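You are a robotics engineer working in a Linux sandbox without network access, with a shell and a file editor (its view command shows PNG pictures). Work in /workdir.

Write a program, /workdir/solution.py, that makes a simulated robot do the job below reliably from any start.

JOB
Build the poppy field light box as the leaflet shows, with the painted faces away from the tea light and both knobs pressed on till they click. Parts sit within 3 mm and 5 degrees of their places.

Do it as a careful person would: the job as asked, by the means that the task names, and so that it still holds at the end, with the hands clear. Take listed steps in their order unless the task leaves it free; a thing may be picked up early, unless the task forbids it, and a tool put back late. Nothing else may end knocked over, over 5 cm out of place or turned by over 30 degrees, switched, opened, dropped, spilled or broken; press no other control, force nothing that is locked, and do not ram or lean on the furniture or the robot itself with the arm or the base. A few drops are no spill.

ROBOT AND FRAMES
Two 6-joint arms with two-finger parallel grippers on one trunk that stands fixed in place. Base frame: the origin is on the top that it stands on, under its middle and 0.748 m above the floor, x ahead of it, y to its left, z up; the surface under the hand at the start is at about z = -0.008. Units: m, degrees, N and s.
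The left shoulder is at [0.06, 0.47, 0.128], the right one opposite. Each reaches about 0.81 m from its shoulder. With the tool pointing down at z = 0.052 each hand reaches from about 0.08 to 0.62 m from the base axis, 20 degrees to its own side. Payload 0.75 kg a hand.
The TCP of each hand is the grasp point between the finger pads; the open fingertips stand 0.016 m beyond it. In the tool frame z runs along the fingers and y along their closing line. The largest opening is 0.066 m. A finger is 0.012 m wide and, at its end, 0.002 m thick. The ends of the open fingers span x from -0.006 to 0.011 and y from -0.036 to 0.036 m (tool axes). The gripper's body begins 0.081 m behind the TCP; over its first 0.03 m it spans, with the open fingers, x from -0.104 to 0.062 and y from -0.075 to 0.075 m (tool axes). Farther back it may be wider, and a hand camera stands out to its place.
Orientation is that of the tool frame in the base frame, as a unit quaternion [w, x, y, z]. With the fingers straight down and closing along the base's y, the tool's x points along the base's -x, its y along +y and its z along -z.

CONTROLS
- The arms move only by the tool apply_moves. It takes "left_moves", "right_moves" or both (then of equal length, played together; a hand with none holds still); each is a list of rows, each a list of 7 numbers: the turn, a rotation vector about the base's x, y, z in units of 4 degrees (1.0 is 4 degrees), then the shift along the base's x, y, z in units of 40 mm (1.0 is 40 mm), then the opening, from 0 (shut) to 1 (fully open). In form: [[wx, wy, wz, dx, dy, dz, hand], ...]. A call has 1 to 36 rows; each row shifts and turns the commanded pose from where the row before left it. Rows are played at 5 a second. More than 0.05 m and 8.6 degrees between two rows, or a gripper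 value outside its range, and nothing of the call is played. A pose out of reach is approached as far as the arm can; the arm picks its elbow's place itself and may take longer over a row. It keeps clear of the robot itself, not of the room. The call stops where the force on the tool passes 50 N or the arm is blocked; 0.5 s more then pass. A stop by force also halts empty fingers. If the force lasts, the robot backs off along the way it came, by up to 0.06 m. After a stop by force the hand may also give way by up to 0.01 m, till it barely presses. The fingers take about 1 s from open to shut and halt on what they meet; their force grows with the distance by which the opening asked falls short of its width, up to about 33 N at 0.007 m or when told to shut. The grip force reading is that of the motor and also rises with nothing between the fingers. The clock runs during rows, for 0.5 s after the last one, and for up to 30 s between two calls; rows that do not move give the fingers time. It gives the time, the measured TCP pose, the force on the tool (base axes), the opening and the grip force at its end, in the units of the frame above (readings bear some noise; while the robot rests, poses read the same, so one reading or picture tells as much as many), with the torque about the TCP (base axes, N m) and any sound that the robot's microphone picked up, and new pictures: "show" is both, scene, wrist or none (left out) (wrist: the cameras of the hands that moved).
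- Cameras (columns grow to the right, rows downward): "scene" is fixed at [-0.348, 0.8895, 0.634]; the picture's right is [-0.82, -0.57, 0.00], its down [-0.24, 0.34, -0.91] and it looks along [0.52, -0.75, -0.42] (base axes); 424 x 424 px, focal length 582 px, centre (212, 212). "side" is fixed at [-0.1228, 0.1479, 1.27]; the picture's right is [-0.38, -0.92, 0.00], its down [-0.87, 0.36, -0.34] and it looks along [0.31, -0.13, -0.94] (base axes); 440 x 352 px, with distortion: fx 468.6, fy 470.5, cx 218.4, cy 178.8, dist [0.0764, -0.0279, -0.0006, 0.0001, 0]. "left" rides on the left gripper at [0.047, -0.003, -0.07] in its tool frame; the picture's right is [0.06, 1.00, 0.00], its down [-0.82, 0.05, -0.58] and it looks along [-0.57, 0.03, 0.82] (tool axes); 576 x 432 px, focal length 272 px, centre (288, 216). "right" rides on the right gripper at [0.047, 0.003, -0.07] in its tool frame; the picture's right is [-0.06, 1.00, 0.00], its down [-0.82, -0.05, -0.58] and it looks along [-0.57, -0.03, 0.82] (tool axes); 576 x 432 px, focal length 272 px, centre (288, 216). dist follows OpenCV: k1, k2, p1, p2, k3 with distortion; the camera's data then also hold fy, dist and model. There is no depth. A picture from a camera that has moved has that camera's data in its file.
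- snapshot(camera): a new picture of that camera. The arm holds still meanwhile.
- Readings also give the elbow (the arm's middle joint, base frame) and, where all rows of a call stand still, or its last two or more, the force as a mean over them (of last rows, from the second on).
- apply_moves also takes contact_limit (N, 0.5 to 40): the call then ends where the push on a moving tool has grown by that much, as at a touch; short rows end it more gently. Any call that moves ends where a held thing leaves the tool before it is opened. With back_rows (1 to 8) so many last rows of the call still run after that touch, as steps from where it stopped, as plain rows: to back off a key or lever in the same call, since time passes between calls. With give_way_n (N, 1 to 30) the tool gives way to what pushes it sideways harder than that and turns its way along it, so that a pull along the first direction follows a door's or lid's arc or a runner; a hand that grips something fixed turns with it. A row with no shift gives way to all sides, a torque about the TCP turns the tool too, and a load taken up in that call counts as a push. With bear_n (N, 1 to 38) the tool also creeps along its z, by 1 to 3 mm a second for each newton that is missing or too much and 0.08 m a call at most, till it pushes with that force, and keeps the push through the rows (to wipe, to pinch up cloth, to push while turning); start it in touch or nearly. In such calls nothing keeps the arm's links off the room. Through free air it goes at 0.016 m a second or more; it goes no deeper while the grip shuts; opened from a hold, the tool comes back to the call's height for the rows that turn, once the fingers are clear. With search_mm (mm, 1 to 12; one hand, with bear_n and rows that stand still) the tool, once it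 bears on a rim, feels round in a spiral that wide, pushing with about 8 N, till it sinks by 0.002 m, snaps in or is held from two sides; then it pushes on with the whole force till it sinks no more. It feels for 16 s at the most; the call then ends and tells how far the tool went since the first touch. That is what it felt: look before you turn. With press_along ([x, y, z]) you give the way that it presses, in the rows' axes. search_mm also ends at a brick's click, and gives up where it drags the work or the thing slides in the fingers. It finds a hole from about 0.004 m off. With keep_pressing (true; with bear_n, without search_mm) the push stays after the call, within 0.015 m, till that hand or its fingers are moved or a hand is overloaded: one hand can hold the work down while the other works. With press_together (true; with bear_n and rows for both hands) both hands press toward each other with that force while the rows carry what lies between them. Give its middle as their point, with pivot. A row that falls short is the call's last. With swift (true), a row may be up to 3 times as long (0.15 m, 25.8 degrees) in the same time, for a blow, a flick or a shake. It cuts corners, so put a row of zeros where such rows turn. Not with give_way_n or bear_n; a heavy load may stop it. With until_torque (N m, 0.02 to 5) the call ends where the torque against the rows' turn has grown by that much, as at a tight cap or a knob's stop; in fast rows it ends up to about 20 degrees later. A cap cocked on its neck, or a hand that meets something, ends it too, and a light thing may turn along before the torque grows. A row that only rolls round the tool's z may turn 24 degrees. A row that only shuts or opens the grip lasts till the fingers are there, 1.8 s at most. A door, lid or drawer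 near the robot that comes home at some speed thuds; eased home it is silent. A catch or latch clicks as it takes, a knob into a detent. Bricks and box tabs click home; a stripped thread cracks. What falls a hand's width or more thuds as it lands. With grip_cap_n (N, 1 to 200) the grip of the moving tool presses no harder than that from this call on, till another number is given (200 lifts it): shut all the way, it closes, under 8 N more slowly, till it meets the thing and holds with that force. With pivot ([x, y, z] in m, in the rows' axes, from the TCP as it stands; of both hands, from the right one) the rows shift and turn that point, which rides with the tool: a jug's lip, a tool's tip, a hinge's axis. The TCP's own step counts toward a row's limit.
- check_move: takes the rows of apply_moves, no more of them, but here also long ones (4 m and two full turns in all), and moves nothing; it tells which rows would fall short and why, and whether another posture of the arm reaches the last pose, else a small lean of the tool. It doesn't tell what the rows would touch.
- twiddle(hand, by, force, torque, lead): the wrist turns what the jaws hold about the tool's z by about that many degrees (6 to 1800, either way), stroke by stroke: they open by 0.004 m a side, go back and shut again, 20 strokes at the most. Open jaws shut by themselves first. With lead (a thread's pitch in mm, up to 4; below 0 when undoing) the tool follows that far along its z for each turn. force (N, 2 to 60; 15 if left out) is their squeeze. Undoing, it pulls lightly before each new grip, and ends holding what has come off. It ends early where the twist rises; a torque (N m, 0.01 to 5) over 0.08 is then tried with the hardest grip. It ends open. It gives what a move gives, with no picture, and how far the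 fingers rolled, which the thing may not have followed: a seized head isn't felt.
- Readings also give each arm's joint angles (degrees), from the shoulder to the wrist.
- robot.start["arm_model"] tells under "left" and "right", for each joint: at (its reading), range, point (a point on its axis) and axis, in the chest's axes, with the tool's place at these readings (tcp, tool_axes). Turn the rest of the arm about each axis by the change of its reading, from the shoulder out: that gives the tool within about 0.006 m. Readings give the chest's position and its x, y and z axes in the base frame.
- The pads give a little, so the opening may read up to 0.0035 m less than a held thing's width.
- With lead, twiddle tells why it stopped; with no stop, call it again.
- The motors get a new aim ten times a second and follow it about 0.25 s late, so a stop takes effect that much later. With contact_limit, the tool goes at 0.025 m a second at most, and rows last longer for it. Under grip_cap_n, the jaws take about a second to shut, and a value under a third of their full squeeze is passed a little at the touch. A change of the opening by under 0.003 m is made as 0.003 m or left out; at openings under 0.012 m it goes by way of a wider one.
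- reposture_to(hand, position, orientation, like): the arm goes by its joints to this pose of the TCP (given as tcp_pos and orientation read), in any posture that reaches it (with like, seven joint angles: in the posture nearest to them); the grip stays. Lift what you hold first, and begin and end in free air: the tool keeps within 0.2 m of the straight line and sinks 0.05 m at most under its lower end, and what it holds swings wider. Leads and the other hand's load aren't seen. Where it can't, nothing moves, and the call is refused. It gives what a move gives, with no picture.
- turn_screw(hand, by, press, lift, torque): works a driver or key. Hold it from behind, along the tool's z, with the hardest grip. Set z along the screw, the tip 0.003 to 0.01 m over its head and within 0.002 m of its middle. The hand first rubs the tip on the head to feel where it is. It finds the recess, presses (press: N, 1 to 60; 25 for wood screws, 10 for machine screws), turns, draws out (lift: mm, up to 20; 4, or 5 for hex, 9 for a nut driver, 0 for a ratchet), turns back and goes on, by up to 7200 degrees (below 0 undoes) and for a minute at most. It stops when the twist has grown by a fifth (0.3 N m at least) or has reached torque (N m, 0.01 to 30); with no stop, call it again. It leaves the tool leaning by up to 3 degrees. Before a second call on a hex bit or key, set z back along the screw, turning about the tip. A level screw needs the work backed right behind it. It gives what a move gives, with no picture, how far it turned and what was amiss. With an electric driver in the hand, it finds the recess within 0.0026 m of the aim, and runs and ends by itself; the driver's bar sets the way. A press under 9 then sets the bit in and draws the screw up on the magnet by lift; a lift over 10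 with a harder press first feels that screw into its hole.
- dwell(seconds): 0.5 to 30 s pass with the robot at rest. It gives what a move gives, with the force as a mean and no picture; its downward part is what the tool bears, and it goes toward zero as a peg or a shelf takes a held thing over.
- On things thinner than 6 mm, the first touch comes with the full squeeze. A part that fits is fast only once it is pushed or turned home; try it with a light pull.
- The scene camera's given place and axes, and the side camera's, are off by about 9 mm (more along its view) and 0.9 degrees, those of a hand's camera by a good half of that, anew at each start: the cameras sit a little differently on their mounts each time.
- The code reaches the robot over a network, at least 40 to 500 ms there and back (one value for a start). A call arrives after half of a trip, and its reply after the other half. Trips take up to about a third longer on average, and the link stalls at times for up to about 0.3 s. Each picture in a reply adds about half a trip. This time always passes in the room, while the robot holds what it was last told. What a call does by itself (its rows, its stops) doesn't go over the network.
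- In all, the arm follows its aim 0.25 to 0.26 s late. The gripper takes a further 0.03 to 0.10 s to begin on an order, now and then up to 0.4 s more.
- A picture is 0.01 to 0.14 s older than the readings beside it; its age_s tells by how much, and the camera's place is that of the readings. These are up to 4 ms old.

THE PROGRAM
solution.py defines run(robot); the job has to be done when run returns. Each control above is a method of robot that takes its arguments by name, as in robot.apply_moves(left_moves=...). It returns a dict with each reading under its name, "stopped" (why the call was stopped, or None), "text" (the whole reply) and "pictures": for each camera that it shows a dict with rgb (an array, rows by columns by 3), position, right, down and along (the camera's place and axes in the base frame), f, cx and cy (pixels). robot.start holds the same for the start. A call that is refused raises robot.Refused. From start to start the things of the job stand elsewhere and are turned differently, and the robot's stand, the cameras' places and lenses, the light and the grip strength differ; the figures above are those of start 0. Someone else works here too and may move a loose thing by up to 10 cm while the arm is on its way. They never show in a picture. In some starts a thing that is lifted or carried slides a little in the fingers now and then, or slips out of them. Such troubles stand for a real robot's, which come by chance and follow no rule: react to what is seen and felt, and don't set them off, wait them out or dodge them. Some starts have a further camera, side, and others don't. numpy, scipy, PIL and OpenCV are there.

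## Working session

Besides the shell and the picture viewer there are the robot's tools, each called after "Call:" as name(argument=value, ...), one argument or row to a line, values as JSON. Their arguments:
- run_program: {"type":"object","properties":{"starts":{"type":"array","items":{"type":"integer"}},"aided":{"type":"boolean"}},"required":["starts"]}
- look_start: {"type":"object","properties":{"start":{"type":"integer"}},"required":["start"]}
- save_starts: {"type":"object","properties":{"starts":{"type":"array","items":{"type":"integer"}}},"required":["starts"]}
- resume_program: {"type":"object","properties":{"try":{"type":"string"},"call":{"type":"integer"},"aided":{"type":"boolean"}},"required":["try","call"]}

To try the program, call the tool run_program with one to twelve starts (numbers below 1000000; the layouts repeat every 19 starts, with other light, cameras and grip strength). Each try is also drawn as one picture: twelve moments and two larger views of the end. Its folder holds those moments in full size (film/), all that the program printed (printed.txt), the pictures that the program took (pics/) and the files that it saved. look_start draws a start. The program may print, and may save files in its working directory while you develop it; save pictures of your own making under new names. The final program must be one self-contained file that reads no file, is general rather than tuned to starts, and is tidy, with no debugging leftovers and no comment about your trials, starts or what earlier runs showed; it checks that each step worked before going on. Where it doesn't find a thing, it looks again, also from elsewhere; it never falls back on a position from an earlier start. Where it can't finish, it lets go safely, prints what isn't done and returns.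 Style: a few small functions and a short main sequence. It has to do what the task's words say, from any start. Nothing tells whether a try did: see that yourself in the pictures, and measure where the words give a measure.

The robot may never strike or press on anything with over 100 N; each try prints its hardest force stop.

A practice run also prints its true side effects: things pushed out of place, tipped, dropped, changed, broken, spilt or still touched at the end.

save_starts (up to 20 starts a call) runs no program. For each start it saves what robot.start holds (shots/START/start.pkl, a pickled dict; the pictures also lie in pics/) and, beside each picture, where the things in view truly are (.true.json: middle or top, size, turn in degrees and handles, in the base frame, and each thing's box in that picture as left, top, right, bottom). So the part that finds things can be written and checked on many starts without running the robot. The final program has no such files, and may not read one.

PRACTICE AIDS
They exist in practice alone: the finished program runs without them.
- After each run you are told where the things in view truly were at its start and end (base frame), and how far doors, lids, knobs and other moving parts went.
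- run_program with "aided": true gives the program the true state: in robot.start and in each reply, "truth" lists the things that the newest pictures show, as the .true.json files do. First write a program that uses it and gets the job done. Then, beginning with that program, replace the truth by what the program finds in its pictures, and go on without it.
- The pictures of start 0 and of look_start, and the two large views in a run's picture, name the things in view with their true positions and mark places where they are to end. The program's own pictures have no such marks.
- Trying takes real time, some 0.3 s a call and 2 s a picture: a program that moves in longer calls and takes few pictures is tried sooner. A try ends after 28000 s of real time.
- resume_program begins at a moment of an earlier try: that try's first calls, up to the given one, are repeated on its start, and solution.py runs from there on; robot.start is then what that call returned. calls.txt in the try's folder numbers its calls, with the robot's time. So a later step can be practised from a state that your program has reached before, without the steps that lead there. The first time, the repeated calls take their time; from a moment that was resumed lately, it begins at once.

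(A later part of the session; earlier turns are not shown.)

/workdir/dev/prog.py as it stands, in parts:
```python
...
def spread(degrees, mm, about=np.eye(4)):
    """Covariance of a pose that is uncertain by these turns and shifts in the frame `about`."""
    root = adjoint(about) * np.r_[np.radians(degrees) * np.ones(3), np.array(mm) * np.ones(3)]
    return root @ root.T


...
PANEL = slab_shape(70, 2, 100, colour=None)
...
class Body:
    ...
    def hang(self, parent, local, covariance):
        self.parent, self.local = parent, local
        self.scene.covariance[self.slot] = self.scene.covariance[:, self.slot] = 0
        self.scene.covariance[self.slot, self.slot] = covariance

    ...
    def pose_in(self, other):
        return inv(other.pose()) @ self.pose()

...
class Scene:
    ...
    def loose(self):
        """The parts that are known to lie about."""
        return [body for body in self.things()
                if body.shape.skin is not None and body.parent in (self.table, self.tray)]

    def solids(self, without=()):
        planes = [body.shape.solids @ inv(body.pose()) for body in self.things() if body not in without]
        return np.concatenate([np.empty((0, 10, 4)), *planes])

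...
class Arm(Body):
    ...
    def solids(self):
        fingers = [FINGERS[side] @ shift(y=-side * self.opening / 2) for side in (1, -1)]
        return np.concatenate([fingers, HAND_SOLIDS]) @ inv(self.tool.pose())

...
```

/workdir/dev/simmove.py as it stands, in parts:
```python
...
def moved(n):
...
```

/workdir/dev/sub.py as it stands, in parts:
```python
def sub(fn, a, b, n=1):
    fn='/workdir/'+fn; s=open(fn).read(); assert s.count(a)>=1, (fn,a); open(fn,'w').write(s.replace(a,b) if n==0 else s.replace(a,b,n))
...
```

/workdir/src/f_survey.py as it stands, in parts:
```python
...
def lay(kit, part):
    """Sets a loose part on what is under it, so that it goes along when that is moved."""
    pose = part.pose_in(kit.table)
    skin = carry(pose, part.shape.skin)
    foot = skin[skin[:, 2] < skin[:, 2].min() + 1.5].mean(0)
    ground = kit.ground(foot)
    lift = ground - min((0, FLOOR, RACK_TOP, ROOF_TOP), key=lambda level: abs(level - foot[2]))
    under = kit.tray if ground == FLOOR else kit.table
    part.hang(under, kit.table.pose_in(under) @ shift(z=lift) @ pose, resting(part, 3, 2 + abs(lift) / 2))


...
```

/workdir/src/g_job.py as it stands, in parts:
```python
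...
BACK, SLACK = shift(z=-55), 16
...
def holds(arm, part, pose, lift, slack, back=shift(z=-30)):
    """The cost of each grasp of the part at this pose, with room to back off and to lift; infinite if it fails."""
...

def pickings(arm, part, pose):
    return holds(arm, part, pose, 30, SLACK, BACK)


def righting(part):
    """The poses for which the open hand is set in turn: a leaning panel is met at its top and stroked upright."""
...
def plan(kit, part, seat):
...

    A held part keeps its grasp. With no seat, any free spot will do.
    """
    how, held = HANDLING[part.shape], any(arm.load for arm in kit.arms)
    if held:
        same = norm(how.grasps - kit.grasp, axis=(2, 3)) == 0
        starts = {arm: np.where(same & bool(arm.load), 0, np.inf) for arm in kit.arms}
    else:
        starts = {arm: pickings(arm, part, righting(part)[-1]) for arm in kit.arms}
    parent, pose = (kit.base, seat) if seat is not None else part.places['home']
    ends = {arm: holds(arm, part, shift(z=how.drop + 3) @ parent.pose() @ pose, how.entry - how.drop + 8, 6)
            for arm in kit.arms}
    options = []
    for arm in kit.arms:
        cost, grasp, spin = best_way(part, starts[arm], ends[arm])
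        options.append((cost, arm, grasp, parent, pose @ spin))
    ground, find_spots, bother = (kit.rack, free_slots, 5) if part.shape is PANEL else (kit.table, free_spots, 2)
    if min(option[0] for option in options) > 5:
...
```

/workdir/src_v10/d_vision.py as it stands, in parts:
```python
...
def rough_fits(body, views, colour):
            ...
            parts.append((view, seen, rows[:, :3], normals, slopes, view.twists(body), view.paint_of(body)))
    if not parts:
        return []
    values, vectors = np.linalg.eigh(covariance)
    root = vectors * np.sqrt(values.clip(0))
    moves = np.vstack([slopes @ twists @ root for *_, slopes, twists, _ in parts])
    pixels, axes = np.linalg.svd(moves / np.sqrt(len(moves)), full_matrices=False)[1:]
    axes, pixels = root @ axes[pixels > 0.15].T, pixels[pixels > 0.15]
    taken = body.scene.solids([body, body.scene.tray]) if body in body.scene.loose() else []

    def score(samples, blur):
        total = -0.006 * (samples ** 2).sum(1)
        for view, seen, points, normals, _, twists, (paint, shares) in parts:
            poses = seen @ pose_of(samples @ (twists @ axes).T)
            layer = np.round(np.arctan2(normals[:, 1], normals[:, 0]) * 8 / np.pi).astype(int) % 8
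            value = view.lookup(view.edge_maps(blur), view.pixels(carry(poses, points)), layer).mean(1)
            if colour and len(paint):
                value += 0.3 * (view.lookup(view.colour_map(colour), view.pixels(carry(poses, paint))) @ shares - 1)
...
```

```bash
cd /workdir; cat src/a_geom.py src/b_scene.py src/c_arm.py
```

```text
"""Builds the poppy field light box with two arms and their hand cameras.

Every part is found by fitting its edges in the hand cameras' pictures. One Kalman filter holds the poses of all
things and the arms' calibration. While one hand fits a part, the other hand's camera watches it.
Lengths are in mm, angles in degrees, poses are 4 x 4 matrices and twists are (rotation in radians, shift).
"""
import copy
import itertools
import re

import cv2
import numpy as np
from numpy.linalg import inv, norm
from scipy.optimize import linear_sum_assignment
from scipy.spatial import ConvexHull
from scipy.spatial.distance import cdist
from scipy.spatial.transform import Rotation

RNG = np.random.default_rng(0)
X, Y, Z = 0, 1, 2


class Trouble(Exception):
    """A step did not work."""


SETBACKS = Trouble, ValueError  # numpy and scipy raise the latter where a fit breaks down


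# ---------------------------------------------------------------- poses

def shift(x=0.0, y=0.0, z=0.0):
    pose = np.eye(4)
    pose[:3, 3] = x, y, z
    return pose


def turn(axis, degrees):
    angle = np.radians(degrees)
    pose = np.tile(np.eye(4), np.shape(angle) + (1, 1))
    i, j = (axis + 1) % 3, (axis + 2) % 3
    pose[..., i, i] = pose[..., j, j] = np.cos(angle)
    pose[..., j, i], pose[..., i, j] = np.sin(angle), -np.sin(angle)
    return pose


def carry(pose, points):
    return points @ pose[..., :3, :3].swapaxes(-1, -2) + pose[..., None, :3, 3]


def pose_of(twist):
    pose = np.tile(np.eye(4), twist.shape[:-1] + (1, 1))
    pose[..., :3, :3], pose[..., :3, 3] = Rotation.from_rotvec(twist[..., :3]).as_matrix(), twist[..., 3:]
    return pose


def twist_of(pose):
    return np.concatenate([Rotation.from_matrix(pose[..., :3, :3]).as_rotvec(), pose[..., :3, 3]], -1)


def adjoint(pose):
    rotation = pose[:3, :3]
    return np.block([[rotation, np.zeros((3, 3))], [np.cross(pose[:3, 3], rotation.T).T, rotation]])


def spread(degrees, mm, about=np.eye(4)):
    """Covariance of a pose that is uncertain by these turns and shifts in the frame `about`."""
    root = adjoint(about) * np.r_[np.radians(degrees) * np.ones(3), np.array(mm) * np.ones(3)]
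    return root @ root.T


def unit(vectors):
    return vectors / (norm(vectors, axis=-1, keepdims=True) + 1e-9)


def heading(pose):
    return np.degrees(np.arctan2(pose[1, 0], pose[0, 0]))


DOWN = turn(Y, 180)


# ---------------------------------------------------------------- shapes

def solid(corners):
    """The ten planes (some repeated) that bound a convex solid."""
    return np.resize(np.unique(ConvexHull(corners).equations.round(5), axis=0), (10, 4))


def block(xs, ys, zs):
    return solid(list(itertools.product(xs, ys, zs)))


def circle(x, y, z, radius, count):
    angle = (np.arange(count) + 0.5) * 2 * np.pi / count
    return np.stack([x + radius * np.cos(angle), y + radius * np.sin(angle), z + 0 * angle], 1)


def post(x, y, zs, radius):
    return solid(np.vstack([circle(x, y, z, radius, 8) for z in zs]))


def line(start, end, step=6):
    """Rows of (point, direction) along an edge."""
    run = np.subtract(end, start)
    count = max(2, round(norm(run) / step))
    return np.c_[start + np.outer((np.arange(count) + 0.5) / count, run), np.tile(unit(run), (count, 1))]


def loop(corners, step=6):
    return np.vstack([line(a, b, step) for a, b in zip(corners, np.roll(corners, 1, 0))])


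def frame(xs, ys, z, step=6):
    return loop([(xs[0], ys[0], z), (xs[1], ys[0], z), (xs[1], ys[1], z), (xs[0], ys[1], z)], step)


def box(xs, ys, zs, step=6):
    uprights = [line((x, y, zs[0]), (x, y, zs[1]), step) for x in xs for y in ys]
    return np.vstack([frame(xs, ys, z, step) for z in zs] + uprights)


def ring(x, y, z, radius):
    points = circle(x, y, z, radius, int(np.clip(2 * radius, 10, 30)))
    return np.c_[points, unit(np.cross((0, 0, 1), points - (x, y, z)))]


def lathe(x, y, profile):
    return np.vstack([circle(x, y, z, radius, 36) for radius, z in profile])


def grid(xs, ys, zs, step=18):
    axes = [np.linspace(a, b, int(np.ceil((b - a) / step)) + 1) for a, b in (xs, ys, zs)]
    return np.array(list(itertools.product(*axes)))


class Shape:
    """Sharp edges, round pieces (seen by their outline), solids that hide and block, points on the skin.

    A picture shows it well with `enough` edge samples, and it counts as found where the share `need` of them match.
    """

    def __init__(self, edges, solids, rounds=(), skin=None, colour='wood', core=None, need=0.62, enough=60):
        self.edges, self.solids, self.rounds = np.vstack([np.empty((0, 6)), *edges]), np.array(solids), rounds
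        self.skin, self.colour, self.need, self.enough = skin, colour, need, enough
        points = np.vstack([self.edges[:, :3], *rounds])
        self.middle = (points.min(0) + points.max(0)) / 2
        self.core = core if core is not None else self.middle + 0.6 * (self.edges[::8, :3] - self.middle)

    def outline(self, eye):
        """Edge samples as seen from the eye, hidden ones included. A shape without edges shows only its contour."""
        rows = [self.edges]
        for points in self.rounds:
            ray = unit(points.mean(0) - eye)
            rim = points[cv2.convexHull(flattened(points, eye, ray), returnPoints=False)[:, 0]]
            rim = np.vstack([rim, rim[:1]])
            runs = np.diff(rim, axis=0)
            seen = norm(np.cross(runs, ray), axis=1)
            marks = np.r_[0, np.cumsum(seen)]
            at = np.arange(0.5, marks[-1], np.clip(marks[-1] / 36, 2, 6))
            piece = np.searchsorted(marks, at) - 1
            share = (at - marks[piece]) / seen[piece]
            rows.append(np.c_[rim[piece] + share[:, None] * runs[piece], unit(runs[piece])])
        rows = np.vstack(rows)
        for points in self.rounds * (not len(self.edges)):
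            hull, samples = cv2.convexHull(flattened(points, eye, ray)), flattened(rows[:, :3], eye, ray)
            rows = rows[[cv2.pointPolygonTest(hull, at, True) < 0.2 for at in samples.tolist()]]
        return rows


def flattened(points, eye, ray):
    """The points in perspective, at about their true scale."""
    across, depths = unit(np.cross(ray, (0.01, 0.02, 1))), (points - eye) @ ray
    return np.float32((points - eye) @ np.stack([across, np.cross(ray, across)], 1) * norm(eye) / depths[:, None])


ROD_X, ROD_Y, ROD_TOP, DECK, WALL_TOP, ROOF_TOP, FLOOR, RACK_TOP = 80, -25, 126, 20, 108.5, 115.5, 6, 17.7


def base_shape():
    profile = [(91.5, -78.6, 0.5), (91.5, 78.6, 0.5), (92, 79, 15), (92, 29, 15), (92, 29, DECK), (92, -79.2, DECK)]
    edges = [loop([(side * x, y, z) for x, y, z in profile]) for side in (-1, 1)]
    edges += [line((-x, y, z), (x, y, z)) for x, y, z in profile if (y, z) != (29, 15)]
    edges += [frame((-70.8, 70.8), (y - 3.4, y + 3.4), DECK, 12) for y in ROD_Y + 20 * np.arange(-2, 3)]
    edges.append(ring(0, 54, 15, 19.7))
    solids, rounds = [block((-91.6, 91.6), (-78.7, y), (0, z)) for y, z in ((29, DECK), (78.7, 15))], []
    for x, (dy, top) in itertools.product((-ROD_X, ROD_X), ((0, ROD_TOP), (-34, DECK + 10), (34, DECK + 10))):
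        rounds.append(lathe(x, ROD_Y + dy, [(2.95, DECK), (2.95, top - 1), (1.9, top)]))
        solids.append(post(x, ROD_Y + dy, (DECK, top - 0.5), 3))
    return Shape(edges, solids, rounds, need=0.57, enough=90)


def board_shape(x, y, edges=(), solids=()):
    edges = [box((-x, x), (-y, y), (0, 9.5), 9), frame((4 - x, x - 4), (4 - y, y - 4), 9.5, 9), *edges]
    rims = [block((s * x, s * (x - 4)), (-y, y), (0, 9.5)) for s in (1, -1)]
    rims += [block((-x, x), (s * y, s * (y - 4)), (0, 9.5)) for s in (1, -1)]
    return Shape(edges, [block((-x, x), (-y, y), (0, FLOOR)), *rims, *solids], colour=None)


def slab_shape(x, y, height, holes=(), colour='wood', edges=(), solids=()):
    size = (-x, x), (-y, y), (0, height)
    edges = [box(*size), *[ring(*hole, height, 3.7) for hole in holes], *edges]
    return Shape(edges, [block(*size), *solids], skin=grid(*size), colour=colour)


def leaflet_shape():
    """The leaning sheet, its prop and the room's wall behind it."""
    sheet = carry(turn(X, -30), np.array([(-212, 0, 0), (212, 0, 0), (212, 0, 305), (-212, 0, 305)]))
    solids = [solid(np.vstack([sheet, [(-212, 193, 0), (212, 193, 0)]])), block((-900, 900), (215, 900), (0, 1500))]
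    return Shape([loop(sheet, 10)], solids, colour='white', enough=80)


BASE, LEAFLET = base_shape(), leaflet_shape()
TRAY = board_shape(115, 130, solids=[post(x, y, (0, FLOOR + 10), 3.5) for x in (-82, -30) for y in (34, 102)])
SLOTS = 36 * np.arange(-2, 3)
RACK = board_shape(90, 100, [frame((-78, 78), (-88, 88), RACK_TOP, 9)], [block((-78, 78), (-88, 88), (0, RACK_TOP))])
FULL_RACK = Shape([RACK.edges, *[box((-70, 70), (y - 2, y + 2), (FLOOR, FLOOR + 100)) for y in SLOTS]],
                  [*RACK.solids, *[block((-70, 70), (y - 2, y + 2), (FLOOR, FLOOR + 100)) for y in SLOTS]],
                  colour=None, enough=150)
PANEL = slab_shape(70, 2, 100, colour=None)
WALL = slab_shape(52, 7, WALL_TOP - DECK, [(-34, 0), (0, 0), (34, 0)])
ROOF = slab_shape(92, 54, 7, [(-ROD_X, 0), (ROD_X, 0)], edges=[frame((-33, 33), (-8, 8), 7)],
                  solids=[block((-33, 33), (-8, 8), (7, 24))])
ROOF.rounds = [np.vstack([grid((-33, 33), (-8, 8), (7, 23), 99), grid((-31, 31), (-6, 6), (25, 25), 99)])]
LIGHT = Shape([ring(0, 0, 18.5, 18.6)], [post(0, 0, (0, 18), 19.5), post(0, 0, (18, 33), 4)],
              [lathe(0, 0, [(18.9, 0.3), (18.9, 18)]), lathe(0, 0, [(3, 19), (4.6, 24), (4, 28), (0.4, 37)])],
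              lathe(0, 0, [(19, 0), (19, 18)])[::4], 'white', circle(0, 0, 18.5, 13, 12), 0.55, 45)
KNOB = Shape([], [post(0, 0, (0, 13), 8), post(0, 0, (12.7, 23), 9.6)],
             [lathe(0, 0, [(7, 0), (7.7, 0.7), (7.7, 14)]),
              lathe(0, 0, [(8.5, 12.5), (9.75, 16.5), (8.9, 22), (5, 24.4), (1, 25)])],
             lathe(0, 0, [(8, 0), (10, 17), (5, 25)])[::6], 'brown',
             np.vstack([circle(0, 0, z, 3.5, 4) for z in (4, 9, 15, 20)]), 0.6, 25)


# ---------------------------------------------------------------- what is known of the room

class Body:
    """A frame that hangs on a parent frame. Its error is six numbers of the scene's filter."""

    def __init__(self, scene, name, shape=None, parent=None, local=np.eye(4), covariance=None):
        self.scene, self.name, self.shape, self.known = scene, name, shape, shape is None
        self.places, self.fumbled = {}, False
        self.slot = slice(6 * len(scene.bodies), 6 * len(scene.bodies) + 6)
        scene.bodies.append(self)
        scene.covariance = np.pad(scene.covariance, (0, 6))
        self.hang(parent, local, np.zeros((6, 6)) if covariance is None else covariance)

    def hang(self, parent, local, covariance):
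        self.parent, self.local = parent, local
        self.scene.covariance[self.slot] = self.scene.covariance[:, self.slot] = 0
        self.scene.covariance[self.slot, self.slot] = covariance

    def remember(self, parent, local):
        """Notes a place at which to look for it first."""
        self.places['seat' if parent.shape is BASE else 'home'] = parent, local

    def loosen(self, covariance):
        self.scene.covariance[self.slot, self.slot] += covariance

    def correct(self, error):
        self.local = self.local @ pose_of(error)

    def pose(self):
        return self.parent.pose() @ self.local if self.parent else self.local

    def middle(self):
        return carry(self.pose(), self.shape.middle[None])[0]

    def pose_in(self, other):
        return inv(other.pose()) @ self.pose()

    def jacobian(self):
        """From the filter's errors to this frame's twist in the room."""
        rows = self.parent.jacobian() if self.parent else np.zeros((6, len(self.scene.covariance)))
        rows[:, self.slot] += adjoint(self.pose())
        return rows


class Scene:
    def __init__(self):
        self.bodies, self.arms, self.covariance, self.unseen = [], [], np.zeros((0, 0)), []
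        self.part, self.clicked, self.changes = None, set(), 0
        self.table = Body(self, 'table', None, None, shift(z=-6), spread(0, (0, 0, 5)))
        self.tray = Body(self, 'parts board', TRAY)

    def listen(self, reply):
        """A click is put down to the part that is being worked on."""
        if re.search('heard:.*(snap|click)', reply['text']) and self.part and self.part.shape is KNOB:
            self.clicked.add(self.part)

    def things(self):
        return [body for body in self.bodies if body.shape and body.known]

    def loose(self):
        """The parts that are known to lie about."""
        return [body for body in self.things()
                if body.shape.skin is not None and body.parent in (self.table, self.tray)]

    def solids(self, without=()):
        planes = [body.shape.solids @ inv(body.pose()) for body in self.things() if body not in without]
        return np.concatenate([np.empty((0, 10, 4)), *planes])

    def correct(self, error):
        for body in self.bodies:
            body.correct(error[body.slot])

    def save(self):
        return [(body.parent, body.local, body.known) for body in self.bodies], self.covariance.copy()

    def restore(self, saved):
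        for body, state in zip(self.bodies, saved[0]):
            body.parent, body.local, body.known = state
        self.covariance = saved[1].copy()


def hidden(points, eye, solids, skin=0.4):
    """Whether the ray from the eye to each point passes through a solid."""
    start = solids @ np.r_[eye, 1] + skin
    rate = solids[..., :3] @ (points - eye).T + 1e-9
    cut = -start[..., None] / rate
    enter, leave = np.where(rate < 0, cut, 0).max(1), np.where(rate > 0, cut, 1).min(1)
    return (np.maximum(enter, 0) < np.minimum(leave, 1)).any(0)


def distance(points, solids):
    """From each point to the nearest solid (a lower bound near its corners)."""
    gaps = points.reshape(-1, 3) @ solids[..., :3].reshape(-1, 3).T + solids[..., 3].ravel()
    return gaps.reshape(*points.shape[:-1], -1, 10).max(-1).min(-1)


# ---------------------------------------------------------------- arms

JOINT_AXES = Z, Y, Y, Z, Y, Z
LINKS = [np.eye(4), shift(60, 0, 300), shift(z=300), np.eye(4), shift(z=199.7), np.eye(4)]
LOWEST = np.array([-60, -20, 27, -110, 15, -168])
HIGHEST = np.array([130, 66, 150, 110, 120, 168])
TIP = 16
WOBBLE = spread(0.15, 0.6)
SAG = np.array([0, 0.16, 0.1, 0.3, 0.2, 0])
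GIVE = np.array([0.2, 0.22, 0.19, 0.4, 0.4, 0.4])
HAND_BALLS = np.array([(0, y, -96, 22) for y in range(-60, 61, 30)]
                      + [(47, 0, -75, 16), (28, 0, -82, 12), (-45, 0, -130, 25), (-75, 0, -125, 35)]
                      + [(0, 0, z, 36) for z in (-130, -165, -205)])
HAND_SOLIDS = np.array([block((-22, 22), (-76, 76), (-112, -80)), block((-105, 30), (-28, 28), (-230, -100))])


def finger_size(z):
    """Half the width and the thickness of a finger at a place along the tool."""
    return 6 + 0.37 * (TIP - z), 2 + 0.32 * (TIP - z)


def hand_balls(opening):
    balls = [(x * (half - thick / 2), y * (opening + thick) / 2, z, thick / 2)
             for z in (TIP - 1, 9, 1, -10, -25, -48) for half, thick in [finger_size(z)]
             for x in (-1, 0, 1) for y in (-1, 1)]
    return np.vstack([balls, HAND_BALLS + (0, 0, 0, 5)])


def finger_solid(side):
    return solid([(x * (half + 1.5), side * y, z) for z in (TIP + 1, -62) for half, thick in [finger_size(z)]
                  for x in (-1, 1) for y in (0, thick + 1.5)])


FINGERS = {side: finger_solid(side) for side in (1, -1)}


class Arm(Body):
    """An arm's flange. Its six errors in the filter are the offsets of the joint readings, held in `local`."""

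    def __init__(self, scene, robot, side):
        self.robot, self.side, self.sign = robot, side, 1 if side == 'left' else -1
        self.senses = np.array([-self.sign, 1, 1, -self.sign, 1, -self.sign])
        self.root = shift(60, 470 * self.sign, 128)
        stand = Body(scene, side + ' stand', None, None, np.eye(4), spread(0.3, 3.5, self.root))
        super().__init__(scene, side, None, stand, np.zeros(6), np.eye(6) * 2.3 ** 2)
        self.tool = Body(scene, side + ' tool', None, self, np.eye(4), WOBBLE)
        self.read(robot.start)
        picture = robot.start['pictures'][side]
        mount = np.eye(4)
        mount[:3, :3] = Rotation.from_matrix(np.array([picture[k] for k in ('right', 'down', 'along')]).T).as_matrix()
        mount[:3, 3] = np.array(picture['position']) * 1000
        self.camera = Body(scene, side + ' camera', None, self.tool, inv(self.links(self.q)[-1]) @ mount,
                           spread(0.5, 3.5))
        self.aim, self.grip, self.looked_from, self.load, self.claims = self.q, self.opening, self.q, None, []
        self.drift = np.zeros(6)
        scene.arms.append(self)

    def links(self, angles):
        """The nominal pose of each joint, the last being the tool's."""
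        pose, poses = self.root, []
        for j, axis in enumerate(JOINT_AXES):
            poses.append(pose @ turn(axis, self.senses[j] * angles[..., j]))
            pose = poses[-1] @ LINKS[j]
        return poses

    def screws(self, angles):
        """The twist in the room for one degree of each joint."""
        poses = self.links(angles)
        axes = np.array([pose[:3, axis] * sense for pose, axis, sense in zip(poses, JOINT_AXES, self.senses)])
        return np.radians(np.c_[axes, np.cross([pose[:3, 3] for pose in poses], axes)].T)

    def levers(self, angles, point):
        """The torque on each joint (N m) for one newton that presses down on a point."""
        screws = self.screws(angles)
        return -np.degrees(np.cross(screws[:3].T, point[:3])[:, 2] + screws[5]) / 1000

    def softness(self, angles):
        """How far each joint's aim has to lead against the arm's weight, and how much more against friction."""
        poses = self.links(angles)
        load = sum(-weight * self.levers(angles, poses[joint] @ centre) * (np.arange(6) <= joint)
                   for joint, weight, centre in ((1, 8, (30, 0, 150, 1)), (2, 7, (0, 0, 150, 1)),
                                                 (5, 10, (-20, 0, -120, 1))))
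        return SAG * load + self.drift, np.maximum(0.17, 0.1 + 0.085 * abs(load))

    def correct(self, error):
        self.local = self.local + error

    def pose(self):
        return self.parent.local @ self.links(self.q + self.local)[-1]

    def jacobian(self):
        rows = self.parent.jacobian()
        rows[:, self.slot] = self.screws(self.q + self.local)
        return rows

    def solve(self, tool):
        """The joint readings that bring the tool to these poses; NaN where it is out of reach."""
        flange = inv(self.parent.local @ self.root) @ tool @ inv(self.tool.local)
        x, y, z = np.moveaxis((flange @ inv(LINKS[4]))[..., :3, 3], -1, 0)
        upper, fore, crank = np.hypot(60, 300), 300, np.arctan2(60, 300)
        far = np.sqrt(x * x + y * y + z * z)
        with np.errstate(invalid='ignore'):
            elbow = np.arccos((far ** 2 - upper ** 2 - fore ** 2) / (2 * upper * fore)) + crank
            raised = np.arccos((far ** 2 + upper ** 2 - fore ** 2) / (2 * upper * far)) + crank
        angles = list(np.degrees([np.arctan2(y, x), np.arctan2(np.hypot(x, y), z) - raised, elbow]))
        wrist = turn(Y, -angles[1] - angles[2]) @ turn(Z, -angles[0]) @ flange
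        angles += list(np.degrees([np.arctan2(wrist[..., 1, 2], wrist[..., 0, 2]),
                                   np.arccos(np.clip(wrist[..., 2, 2], -1, 1)),
                                   np.arctan2(wrist[..., 2, 1], -wrist[..., 2, 0])]))
        return np.stack(angles, -1) * self.senses - self.local

    def demand(self, postures):
        if not (np.array(postures)[..., 2] > LOWEST[2] - 9).all():
            raise Trouble(f'the {self.side} arm does not reach so far')

    def read(self, reply):
        """Merges the readings of the joints and of the tool's pose."""
        joints = np.delete(reply[self.side + '_joint angles'], 2)
        pose = shift(*np.multiply(reply[self.side + '_tcp_pos'], 1000))
        pose[:3, :3] = Rotation.from_quat(np.roll(reply[self.side + '_orientation'], -1)).as_matrix()
        tool, noise = self.links(joints)[-1], np.repeat([np.radians(0.035), 0.13], 3)
        rows = np.vstack([adjoint(inv(tool)) @ self.screws(joints) / noise[:, None], np.eye(6) / 0.03])
        self.q = joints + np.linalg.lstsq(rows, np.r_[twist_of(inv(tool) @ pose) / noise, np.zeros(6)], rcond=None)[0]
        self.opening = reply[self.side + '_gripper_width'] * 1000
        self.scene.listen(reply)

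    def solids(self):
        fingers = [FINGERS[side] @ shift(y=-side * self.opening / 2) for side in (1, -1)]
        return np.concatenate([fingers, HAND_SOLIDS]) @ inv(self.tool.pose())

    def other(self):
        return self.scene.arms[self is self.scene.arms[0]]

    def balls(self, q, opening, laden=True):
        """Centres and radii of balls that fill the hand, its load and the arm."""
        poses = self.parent.local @ self.links(q + self.local)
        balls = hand_balls(opening)
        if self.load and laden:
            balls = np.vstack([balls, np.pad(carry(self.load.local, self.load.shape.skin), ((0, 0), (0, 1)))])
        fore = carry(poses[2], np.outer([0, 50, 100, 150, 200, 250], (0, 0, 1)))
        upper = carry(poses[1], np.outer([120, 180, 240, 300], (0, 0, 1)))
        centres = np.concatenate([carry(poses[-1] @ self.tool.local, balls[:, :3]), fore, upper], -2)
        return centres, np.r_[balls[:, 3], [36] * 10]

    def call(self, control, **arguments):
        try:
            reply = getattr(self.robot, control)(**arguments)
        except self.robot.Refused as refusal:
            raise Trouble(f'the {self.side} arm cannot go there: {refusal}') from refusal
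        self.read(reply)
        return reply

    def send(self, aims, grip, **options):
        """Commands a row of joint aims."""
        poses = self.links(np.array([self.aim, *aims]))[-1]
        turns = Rotation.from_matrix(poses[1:, :3, :3] @ poses[:-1, :3, :3].swapaxes(1, 2)).as_rotvec(degrees=True)
        rows = []
        for row in np.c_[turns / 4, np.diff(poses[:, :3, 3], axis=0) / 40]:
            parts = int(max(norm(row[:3]) / 2, norm(row[3:]) / 1.2)) + 1
            rows += [[*(row / parts).tolist(), float(grip / 66)]] * parts
        self.grip = grip
        for first in range(0, len(rows), 36):
            reply = self.call('apply_moves', **{self.side + '_moves': rows[first:first + 36]}, **options)
            if reply['stopped'] or re.search('out of reach|commanded pose is now the measured', reply['text']):
                self.aim, self.drift = self.q, np.zeros(6)
                raise Trouble(f'the {self.side} arm stopped: {reply["stopped"] or "out of reach"}')
        self.aim = aims[-1]

    def follow(self, path, grip=None, free=True):
        """Moves the joint readings along a path. In free air, what they fall short corrects later aims."""
        self.demand(path)
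        last, way, aims = self.q, np.zeros(6), []
        for q in path:
            moves = (abs(q - last) > 0.08) | (np.sign(q - last) == way)
            way, last = np.where(moves, np.sign(q - last), way), np.where(moves, q, last)
            sag, play = self.softness(last)
            aims.append(last + sag + way * play)
        self.send(aims + aims[-1:] * (1 + (len(path) > 6)), self.grip if grip is None else grip)
        if free:
            self.drift = self.drift + 0.5 * (last - self.q).clip(-1, 1)

    def anchor(self, q):
        """Goes to a posture by an absolute command, so that the commanded pose is known from here on."""
        pose = self.links(q)[-1]
        self.call('reposture_to', hand=self.side, position=(pose[:3, 3] / 1000).tolist(),
                  orientation=np.roll(Rotation.from_matrix(pose[:3, :3]).as_quat(), 1).tolist(),
                  like=np.insert(q, 2, 0).tolist())
        self.aim, self.drift = q, np.zeros(6)

    def squeeze(self, grip, **options):
        self.send([self.aim] * 3, grip, **options)

    def push(self, q, point, force):
        """Presses straight down on a point from a posture: the aims lead by as much as the joints give."""
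        (sag, play), levers = self.softness(q), self.levers(q + self.local, point)
        aim = q + sag + GIVE * levers * force + play * np.clip(levers * force, -1, 1)
        self.send(np.linspace(self.aim, aim, 4)[[1, 2, 3, 3, 3, 3]], self.grip)
```

```bash
cd /workdir/dev; cat sub.py respot.py ev.py; cat build.sh; cat fresh.py; cat chk26.py
```

```text
def sub(fn, a, b, n=1):
    fn='/workdir/'+fn; s=open(fn).read(); assert s.count(a)>=1, (fn,a); open(fn,'w').write(s.replace(a,b) if n==0 else s.replace(a,b,n))
def swap(fn, start, end, new):
    fn='/workdir/'+fn; s=open(fn).read(); a=s.index(start); b=s.index(end,a+1) if end else len(s); open(fn,'w').write(s[:a]+new+s[b:])
"""respot.py RUN ev:size ..."""
from wrap import *
from dbg import *
import glob
ims=[]
for a in sys.argv[2:]:
    e,size,*c=map(int,a.split(':'))
    body,views,*_=load(glob.glob(f'/workdir/runs/{sys.argv[1]}/ev{e:03d}.pkl')[0]); kit=body.scene; t=time.process_time()
    r=spot(kit,body,views[0],c or body.middle()[:2],size); print(e,r,round(body.match,2),body.middle().round(),'tilt',np.degrees(np.arccos(body.pose()[2,2])).round(),round(time.process_time()-t,1))
    ims.append(overlay(views[0],[body],0.8,None,.8))
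montage(ims,'m.png',3)
"""ev.py run:ev ... : refit and show"""
from wrap import *
from dbg import *
import glob
ims=[]; half=90; refit=True; sc=2; gamma=.7; allb=False
for a in sys.argv[1:]:
    if a[0]=='-':
        if a=='-n': refit=False
        elif a=='-a': allb=True
        elif a[1]=='s': sc=float(a[2:])
        else: half=int(a[1:])
        continue
    r,es=a.split(':')
    for e in es.split(','):
        body,views,guesses,aa,k=load(glob.glob(f'/workdir/runs/*{r}/ev{int(e):03d}.pkl')[0])
        if refit:
            locate(body,views,guesses,0.05)
        print(r,e,say(body,body.parent))
        for v in views: ims.append(overlay(v,None if allb else [body],sc,(body,half) if half else None,gamma))
montage(ims,'m.png',min(len(ims),max(1,int(1500//ims[0].shape[1]))))
#!/bin/bash
cd /workdir/src && cat [a-z]_*.py > /workdir/dev/prog.py
import sys,glob,random
used={int(d.split('start')[1]) for d in glob.glob('/workdir/runs/*_start*')}|set(range(100))
o=[]
for l in map(int,sys.argv[1:]):
    while True:
        n=random.randrange(100,999999)
        if n%19==l and n not in used: o.append(n); used.add(n); break
print(o)
import numpy as np
# base, green, red, yellow, purple, blue, wall, wall, roof, light, knob, knob  (x y z yaw, mm)
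D={62:"315 8 57 88;380 5 52 88;360 6 52 88;340 8 52 88;320 7 52 88;300 8 52 88;342 87 59 89;338 -73 59 88;340 8 116 88;261 9 21 0;338 -73 123 0;342 87 123 0",
63:"164 -15 57 11;177 -79 52 11;174 -59 52 11;170 -40 52 11;165 -20 52 11;162 0 52 11;248 -24 58 11;91 -55 58 -170;168 -40 115 -169;154 38 21 0;248 -24 122 0;91 -55 122 0",
64:"223 43 53 -12;210 -21 48 -12;213 -2 48 -12;218 18 48 -12;222 38 48 -12;226 57 48 -12;140 35 54 -12;297 2 54 168;218 18 111 -12;234 95 17 0;296 2 119 0;140 35 119 0",
65:"294 -23 57 -84;230 -30 53 -84;250 -28 53 -84;270 -25 53 -84;289 -23 53 -84;310 -22 53 -84;261 53 59 -84;278 -106 59 96;270 -26 116 96;349 -18 21 0;261 53 123 0;278 -106 123 0",
66:"228 16 60 -83;163 8 55 -83;183 11 55 -83;203 13 55 -83;223 16 55 -83;242 18 55 -83;193 92 61 97;213 -66 61 -83;203 14 118 97;281 23 23 0;193 92 125 0;213 -67 125 0",
67:"217 8 60 -90;152 8 55 -90;172 9 55 -90;192 9 55 -90;212 8 55 -90;232 9 55 -90;192 89 61 91;191 -72 61 -90;192 8 118 -90;271 9 24 0;192 88 126 0;192 -72 126 0",
68:"240 25 57 -101;176 37 53 -101;196 33 53 -100;215 30 53 -101;235 26 53 -101;254 23 53 -101;229 108 59 79;200 -49 59 -101;215 29 116 -101;292 16 21 0;200 -49 123 0;230 108 123 0",
69:"271 35 53 -94;206 40 48 -94;227 39 48 -94;247 38 48 -94;266 36 48 -94;286 34 48 -95;252 117 55 -94;240 -43 55 85;246 37 111 85;325 31 17 0;253 117 119 0;240 -43 119 0",
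70:"272 19 58 -173;263 84 53 -173;266 64 53 -173;269 44 53 -173;272 24 53 -173;273 4 53 -173;349 54 59 8;190 33 59 -172;269 43 116 7;279 -34 21 0;190 34 123 0;348 54 123 0",
71:"278 32 61 -100;214 44 56 -101;234 40 56 -100;253 35 56 -100;273 32 56 -100;293 29 56 -100;268 115 62 -100;239 -42 62 80;253 36 119 -100;331 22 24 0;268 115 126 0;239 -43 126 0"}
names="green red yellow purple blue wall wall roof light knob knob".split()
T=[(0,-65,-4.7),(0,-45,-4.7),(0,-25,-4.7),(0,-5,-4.7),(0,15,-4.7),(80,-25,1.4),(80,-25,1.4),(0,-25,58.3),(0,54,-36.3),(80,-25,65.5),(80,-25,65.5)]
def check(D):
  for s,t in D.items():
    a=np.array([list(map(float,r.split())) for r in t.split(';')]); b=a[0]; c,sn=np.cos(np.radians(b[3])),np.sin(np.radians(b[3]))
    R=np.array([[c,sn,0],[-sn,c,0],[0,0,1]]); es=[];ys=[]
    for n,r,tt in zip(names,a[1:],T):
        l=R@(r[:3]-b[:3]); l[0]=abs(l[0]); es.append(np.linalg.norm(l-tt))
        p=360 if n in names[:5] else 180
        ys.append(0 if n in('light','knob') else abs((r[3]-b[3]+p/2)%p-p/2))
    print(s,'worst %.1f mm (%s), worst turn %.0f deg'%(max(es),names[int(np.argmax(es))],max(ys)))
if __name__=='__main__': check(D)
```

```bash
cd /workdir/dev; cat wrap.py sol_wrap.py; ls ../runs | tail -20
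```

```text
"""dev wrapper: logs calls and the state at each picture"""
import sys,time,pickle,traceback,importlib,os
sys.path.insert(0,'/workdir/dev')
import numpy as np, prog, dbg
from prog import *
T0=time.time(); C0=time.process_time()
class Log:
    def __init__(s,robot): s._r=robot; s.start=robot.start; s.Refused=robot.Refused; s.n=0; s.clock=0; s.pics=0
    def __getattr__(s,name):
        if name.startswith('_'): raise AttributeError(name)
        f=getattr(s._r,name)
        def g(**kw):
            o=f(**kw); s.n+=1; s.clock=o.get('clock',s.clock); s.pics+=name=='snapshot'
            extra=[l for l in o['text'].split('\n') if l and not l.startswith(('left_','right_','left joints','right joints','clock','chest','hardest','stops so','head pan'))] if name!='snapshot' else []
            if extra: out('   !',s.n,extra)
            if name=='snapshot': watch_truth(o)
            if s.n>1300: raise RuntimeError('too long')
            CALLS.append((s.n,name,kw,{k:v for k,v in o.items() if k!='pictures'})); return o
        return g
CALLS=[]; R=None; F=None; EV=[0]
def out(*a,show=False):
    print(*a,file=F,flush=True)
    if show: print(*a)
class Pk(pickle.Pickler):
    def persistent_id(s,o):
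        if isinstance(o,Log): return 'robot'
        if isinstance(o,Shape): return next(k for k,v in vars(prog).items() if v is o)
class Un(pickle.Unpickler):
    robot=None
    def persistent_load(s,k): return s.robot if k=='robot' else getattr(prog,k)
def dump(fn,o):
    with open(fn,'wb') as f: Pk(f).dump(o)
def load(fn,robot=None):
    u=Un(open(fn,'rb')); u.robot=robot; return u.load()
prog.View.__getstate__=lambda s:{**s.__dict__,'cache':{},'rgb':s.rgb.astype(np.uint8)}
prog.View.__setstate__=lambda s,d:s.__dict__.update(d,rgb=np.float32(d['rgb']))
prog.Body.fumbled=False
def hook(name,after=None,before=None):
    f=getattr(prog,name)
    def g(*a,**k):
        x=before(*a,**k) if before else None
        r=f(*a,**k)
        if after: after(r,x,*a,**k)
        return r
    setattr(prog,name,g)
def b_locate(body,views,guesses=(),*a,**k):
    EV[0]+=1; dump(f'ev{EV[0]:03d}.pkl',(body,views,guesses,a,k)); return time.process_time()
def a_locate(r,t,body,views,guesses=None,*a,**k):
    out(f'  ev{EV[0]:03d} c{R.n}','+'.join(v.arm.side[0] for v in views),'G%d'%len(guesses) if guesses else '','ok ' if r else 'BAD',dbg.say(body,body.parent),'on',body.parent and body.parent.name,'n',[len(v.edges_of(body)) for v in views],f'S{getattr(body,"surprise",0):.0f} {time.process_time()-t:.1f}s')
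def setup(robot):
    global R,F
    R=Log(robot); F=open('dev.txt','w')
    hook('locate',a_locate,b_locate)
    hook('settle',lambda r,n,*a,**k: out(f'  settle {r:.2f} in {R.n-n}'),lambda *a,**k:R.n)
    hook('travel',lambda r,x,arm,goal,*a,**k: out(f'  travel c{R.n}',arm.side,arm.q.round(0),'err',(arm.q-goal).round(1)))
    ini=Trouble.__init__
    Trouble.__init__=lambda s,m:(out('  TROUBLE',R.n,m),ini(s,m))[0]
    return R
def finish():
    pickle.dump(CALLS,open('calls.pkl','wb')); out(f'calls {R.n} pics {R.pics} sim {R.clock:.0f} real {time.time()-T0:.0f} cpu {time.process_time()-C0:.0f}',show=True)
SEEN={}
def watch_truth(o):
    ts=o.get('truth') or []
    for t in ts:
        c=np.array(t['centre'])*1000; old=SEEN.setdefault(t['name'],[]); two=any(k in t['name'] for k in('knob','side wall'))
        if any(norm(c-p)<1.6 for p in old): continue
        held=KIT and KIT[0].part and KIT[0].worker.load and KEY.get(KIT[0].part.name,'#') in t['name']
        if held: continue
        if len(old)>two: out(f'  MOVED c{R.n}',t['name'][:14],(c-min(old,key=lambda p:norm(c-p))).round(0),'at',c.round(0),'yaw',t.get('yaw'),'tilt',t.get('tilt'))
        if two: old.append(c)
        else: old[:]=[c]
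KIT=[]
KEY={'base':'grooved','tea light':'tea light','roof':'roof','side wall':'side wall','knob':'knob','blue panel':'blue sky','purple panel':'purple hill','yellow panel':'wheat','red panel':'poppy p','green panel':'grass'}
def verdict(kit):
    ts=R.snapshot(camera='scene').get('truth') or []
    try: ts=ts+(R.snapshot(camera='side').get('truth') or [])
    except Exception: pass
    b=[t for t in ts if 'grooved' in t['name']]
    if not b: return
    B=shift(*np.array(b[0]['centre'])*1000-(0,0,63))@turn(Z,b[0]['yaw']); s=''
    for part,seat in steps(kit):
        want=carry(seat,part.shape.middle[None])[0]+(0,0,9*(part is kit.roof))
        c=[(carry(inv(B),np.array([t['centre']])*1000)[0]-want,t) for t in ts if KEY.get(part.name,'#') in t['name']]
        if not c: s+=part.name[:2]+'? '; continue
        d,t=min(c,key=lambda c:norm(c[0])); s+=f"{part.name[:2]}{norm(d):.1f}"+(f"/{t['tilt']:.0f}" if t['tilt']>0.9 else '')+' '; out('  VERDICT',part.name,d.round(1),t['yaw']-b[0]['yaw'],t['tilt'])
    out('RESULT',s,'clicks',len(kit.clicked),show=True)
def main(robot):
    import json
    cfg=json.load(open('/workdir/dev/cfg.json'))
    R=setup(robot)
    def lo(r,x,arm,part,place,tol=None):
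        d=inv(place)@part.pose(); out(f' lower c{R.n} z{(inv(arm.scene.base.pose())@place)[2,3]:.1f} err',d[:3,3].round(1),np.degrees(twist_of(d)[:3]).round(1))
    hook('lower',lambda r,n,*a:(lo(r,n,*a),out(f' NUDGE {R.n-n} {r}') if R.n-n>1 else 0),lambda *a:R.n); hook('align',lo)
    hook('touch',lambda r,x,kit,part,pose: out(' TOUCH',part.name))
    hook('offset',lambda r,x,part,place: out(f' OFFSET c{R.n} {part.name} aside {r[0]:.1f} above {r[1]:.1f}'))
    hook('press',lambda r,x,kit,part: out(f' PRESS {R.n-x-1} {part in kit.clicked}'),lambda *a:R.n)
    hook('enter',lambda r,x,*a: r or out(' RETRY'))
    def pl(r,x,kit,part,seat):
        arm,par,p=r; out(f'PLAN c{R.n}',part.name,arm.side,'tilt %.0f/%.0f'%tuple(np.degrees(np.arccos(-.99999*(q@kit.grasp)[2,2])) for q in (part.pose(),par.pose()@p)),par.name,p[:3,3].round())
    hook('plan',pl)
    def me(r,x,kit,arm,part,*a,**k):
        out(f' measure c{R.n} in base',part.pose_in(kit.base)[:3,3].round(1),'in tool',part.local[:3,3].round(1))
        ts=CALLS[-1][3].get('truth') or []; g=lambda b:[min(c,key=lambda c:norm(c-b.middle()))-b.middle() for c in [[np.array(t['centre'])*1000 for t in ts if KEY[b.name] in t['name']]] if c]
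        if g(part) and g(kit.base): out(' BIAS',part.name.split()[-1],int(bool(k)),*((g(part)[0]-g(kit.base)[0])@kit.base.pose()[:3,:3]).round(1))
    hook('measure',me)
    sq=Arm.squeeze
    def squeeze(s,grip,**k):
        sq(s,grip,**k); out(f' squeeze c{R.n} {grip:.0f} -> {s.opening:.1f} F',CALLS[-1][3][s.side+'_finger_force'])
    Arm.squeeze=squeeze
    if cfg.get('slip'):
        rng=np.random.default_rng(int(abs(robot.start['left_tcp_pos'][0])*1e4)+cfg.get('seed',0)); due={}; snd=Arm.send
        def send(s,aims,grip,**k):
            p=s.load
            if p and grip==0 and len(aims)>3 and p.name.split()[-1] in cfg['slip']:
                if p not in due: due[p]=rng.integers(2,8) if rng.random()<cfg['slip'][p.name.split()[-1]] else -1
                due[p]-=1
                if due[p]==0:
                    snd(s,aims[:rng.integers(1,len(aims))],grip,**k); out(f'SLIP c{R.n}',p.name,'in base',p.pose_in(KIT[0].base)[:3,3].round())
                    snd(s,[s.aim]*3,s.opening+7); snd(s,[s.aim]*3,0); raise Trouble('injected slip')
            snd(s,aims,grip,**k)
        Arm.send=send
    kit=None
    try:
        if cfg.get('state'):
            kit,done,start=load(cfg['state'],R); now=R.start; R.start=start; R.n=int(cfg['state'].split('state')[-1][:-4]); KIT.append(kit)
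            if cfg.get('foreign'):
                for a in kit.arms: a.read(now); a.grip=a.opening; a.anchor(a.q+(0,-2,0,0,0,0))
        else:
            kit=Kit(R); done=0; KIT.append(kit)
            prog.survey(kit)
            for b in kit.things(): out(dbg.say(b))
            for a in kit.arms: out(a.local,a.drift)
            kit.todo=list(steps(kit))
            if cfg.get('stretch'):
                a=kit.right; travel(a,np.array([70,35,40,0,100,0.]))
                d=unit(a.links(a.q)[4][:3,3]-a.root[:3,3]); a.call('apply_moves',right_moves=[[0,0,0,*(d/4).tolist(),1.]]*6); a.aim=a.q; a.drift=np.zeros(6)
                out('STRETCH',a.q.round(1)); park(a); out('STRETCH',a.q.round(1))
        for i in range(done,cfg.get('upto',99)):
            dump(f'state{R.n}.pkl',(kit,i,R.start))
            if i>=len(kit.todo): break
            out(f'STEP {i} c{R.n}',kit.todo[i][0].name)
            if i==8: prog.straighten(kit); out('LEANS',[round((inv(p.places['seat'][1])@p.local@(0,0,100,1))[1]) for p in kit.panels])
            prog.install(kit,*kit.todo[i])
        kit.light.loosen(spread(6,2)); out(f'RECHECK c{R.n}'); prog.install(kit,*kit.todo[0])
        out('END')
    except Exception: out(traceback.format_exc()); print(traceback.format_exc()[-200:])
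    try:
        if 'upto' not in cfg: prog.withdraw(kit)
        verdict(kit)
    except Exception: out(traceback.format_exc()); print(traceback.format_exc()[-200:])
    finish()
import os, sys
os.environ['OMP_NUM_THREADS']=os.environ['OPENBLAS_NUM_THREADS']='1'
sys.path.insert(0,'/workdir/dev')
import wrap
def run(robot): wrap.main(robot)
043_start532710
043_start557727
043_start824323
044_start192441
044_start226828
044_start392027
045_start149299
045_start170956
045_start34483
045_start451758
045_start465417
045_start871678
046_start149299
047_start170956
048_start219449
048_start305409
048_start370947
048_start525355
048_start876857
048_start901949
```

```bash
cd /workdir/dev; cat > /tmp/e1.py <<'EOF'
from sub import *
sub('src/d_vision.py',"""    taken = body.scene.solids([body, body.scene.tray]) if body in body.scene.loose() else []
""","""    astray = body in body.scene.loose() or body.fumbled and body.shape is PANEL
    taken = body.scene.solids([body, body.scene.tray]) if astray else []
""")
sub('src/f_survey.py','''    """Sets a loose part on what is under it, so that it goes along when that is moved."""
    pose = part.pose_in(kit.table)
''','''    """Sets a loose part on what is under it, so that it goes along when that is moved."""
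    if 'seat' in part.places and norm((part.pose_in(kit.base) - part.places['seat'][1])[:3, 3]) < 12:
        part.hang(kit.base, part.pose_in(kit.base), spread(1.5, 2))
        return
    pose = part.pose_in(kit.table)
''')
sub('src/g_job.py','''def pickings(arm, part, pose):
    return holds(arm, part, pose, 30, SLACK, BACK)
''','''def pickings(arm, part, pose, lift=0):
    return holds(arm, part, pose, max(lift, 30), SLACK, BACK)
''')
sub('src/g_job.py','''        starts = {arm: pickings(arm, part, righting(part)[-1]) for arm in kit.arms}
''','''        lift = how.entry + 8 if part.parent is kit.base else 0
        starts = {arm: pickings(arm, part, righting(part)[-1], lift) for arm in kit.arms}
''')
EOF
python - < /tmp/e1.py; bash build.sh; export OMP_NUM_THREADS=1; grep -n "ev138\|ev137\|SLIP" ../runs/048_start876857/dev.txt | head; grep -n "ev126\|ev125\|SLIP" ../runs/048_start370947/dev.txt | head;  grep -n "c40[0-3] \|SLIP" ../runs/048_start525355/dev.txt | head -20
```

```text
145:SLIP c88 blue panel in base [-2. 16. 66.]
245:SLIP c146 purple panel in base [-1. -5. 31.]
305:SLIP c182 yellow panel in base [  2. -24. 133.]
316:  ev137 c188 r  ok  side wall [-82.2  67.9   6. ] yaw 90.1 tilt 0.0 match 0.88 on parts board n [55] S0 0.0s
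317:  ev138 c188 r G16 ok  yellow panel [ -0.6 -14.5  18.3] yaw 0.1 tilt 5.9 match 0.94 on base n [82] S0 0.1s
383:SLIP c231 red panel in base [-97. 113. 171.]
284:SLIP c169 red panel in base [ -9. -42. 158.]
296:  ev125 c175 r  ok  side wall [-81.9  67.8   6. ] yaw 90.1 tilt 0.0 match 0.98 on parts board n [73] S0 0.0s
297:  ev126 c175 r G16 ok  red panel [  5.  -27.1  13.4] yaw -0.1 tilt 1.1 match 0.88 on base n [83] S0 0.3s
242:SLIP c161 yellow panel in base [ -5. -25. 159.]
423:SLIP c316 side wall in base [-149.  -58.   22.]
556:SLIP c394 side wall in base [-80. -25. 134.]
560:  travel c401 right [ 26.  -9. 104.  19.  79. -72.] err [ 0.8 -0.4  0.6 -1.6 -0.5  1.1]
561:  MOVED c402 side wall [-29.  67.  14.] at [338. -76.  59.] yaw -91.0 tilt 0
562:  ev195 c402 r  BAD base [320.5   5.9   0. ] yaw 88.6 tilt 0.0 match 0.55 on table n [301] S0 0.1s
563:  ev196 c402 r G20 ok  base [324.1 164.9   0. ] yaw 87.7 tilt 0.0 match 0.64 on table n [286] S0 1.2s
564:  ev197 c402 r  ok  parts board [ 306.3 -225.2    0. ] yaw -90.0 tilt 0.0 match 0.99 on table n [120] S0 0.0s
565:  ev198 c402 r  ok  panel rack [289.3 227.   -0. ] yaw -89.9 tilt 0.0 match 0.86 on table n [96] S0 0.0s
566:  ev199 c402 r  ok  roof [  0.2 -68.1   6. ] yaw 179.8 tilt 0.0 match 0.79 on parts board n [130] S0 0.0s
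567:  ev200 c402 r G52 ok  side wall [344.7 -78.9  17.9] yaw -1.0 tilt 4.1 match 0.89 on table n [115] S0 2.8s
568:  ev201 c402 r  ok  side wall [344.9 -79.5  18.6] yaw -1.3 tilt 3.9 match 0.88 on table n [115] S0 0.0s
569:PLAN c402 side wall left tilt 31/30 base [-80. -25.  20.]
570:  travel c403 right [ 25.  -5.  85.  -0. 100.  -0.] err [-0.3  0.3  0.  -0.2  0.1 -0.5]
```

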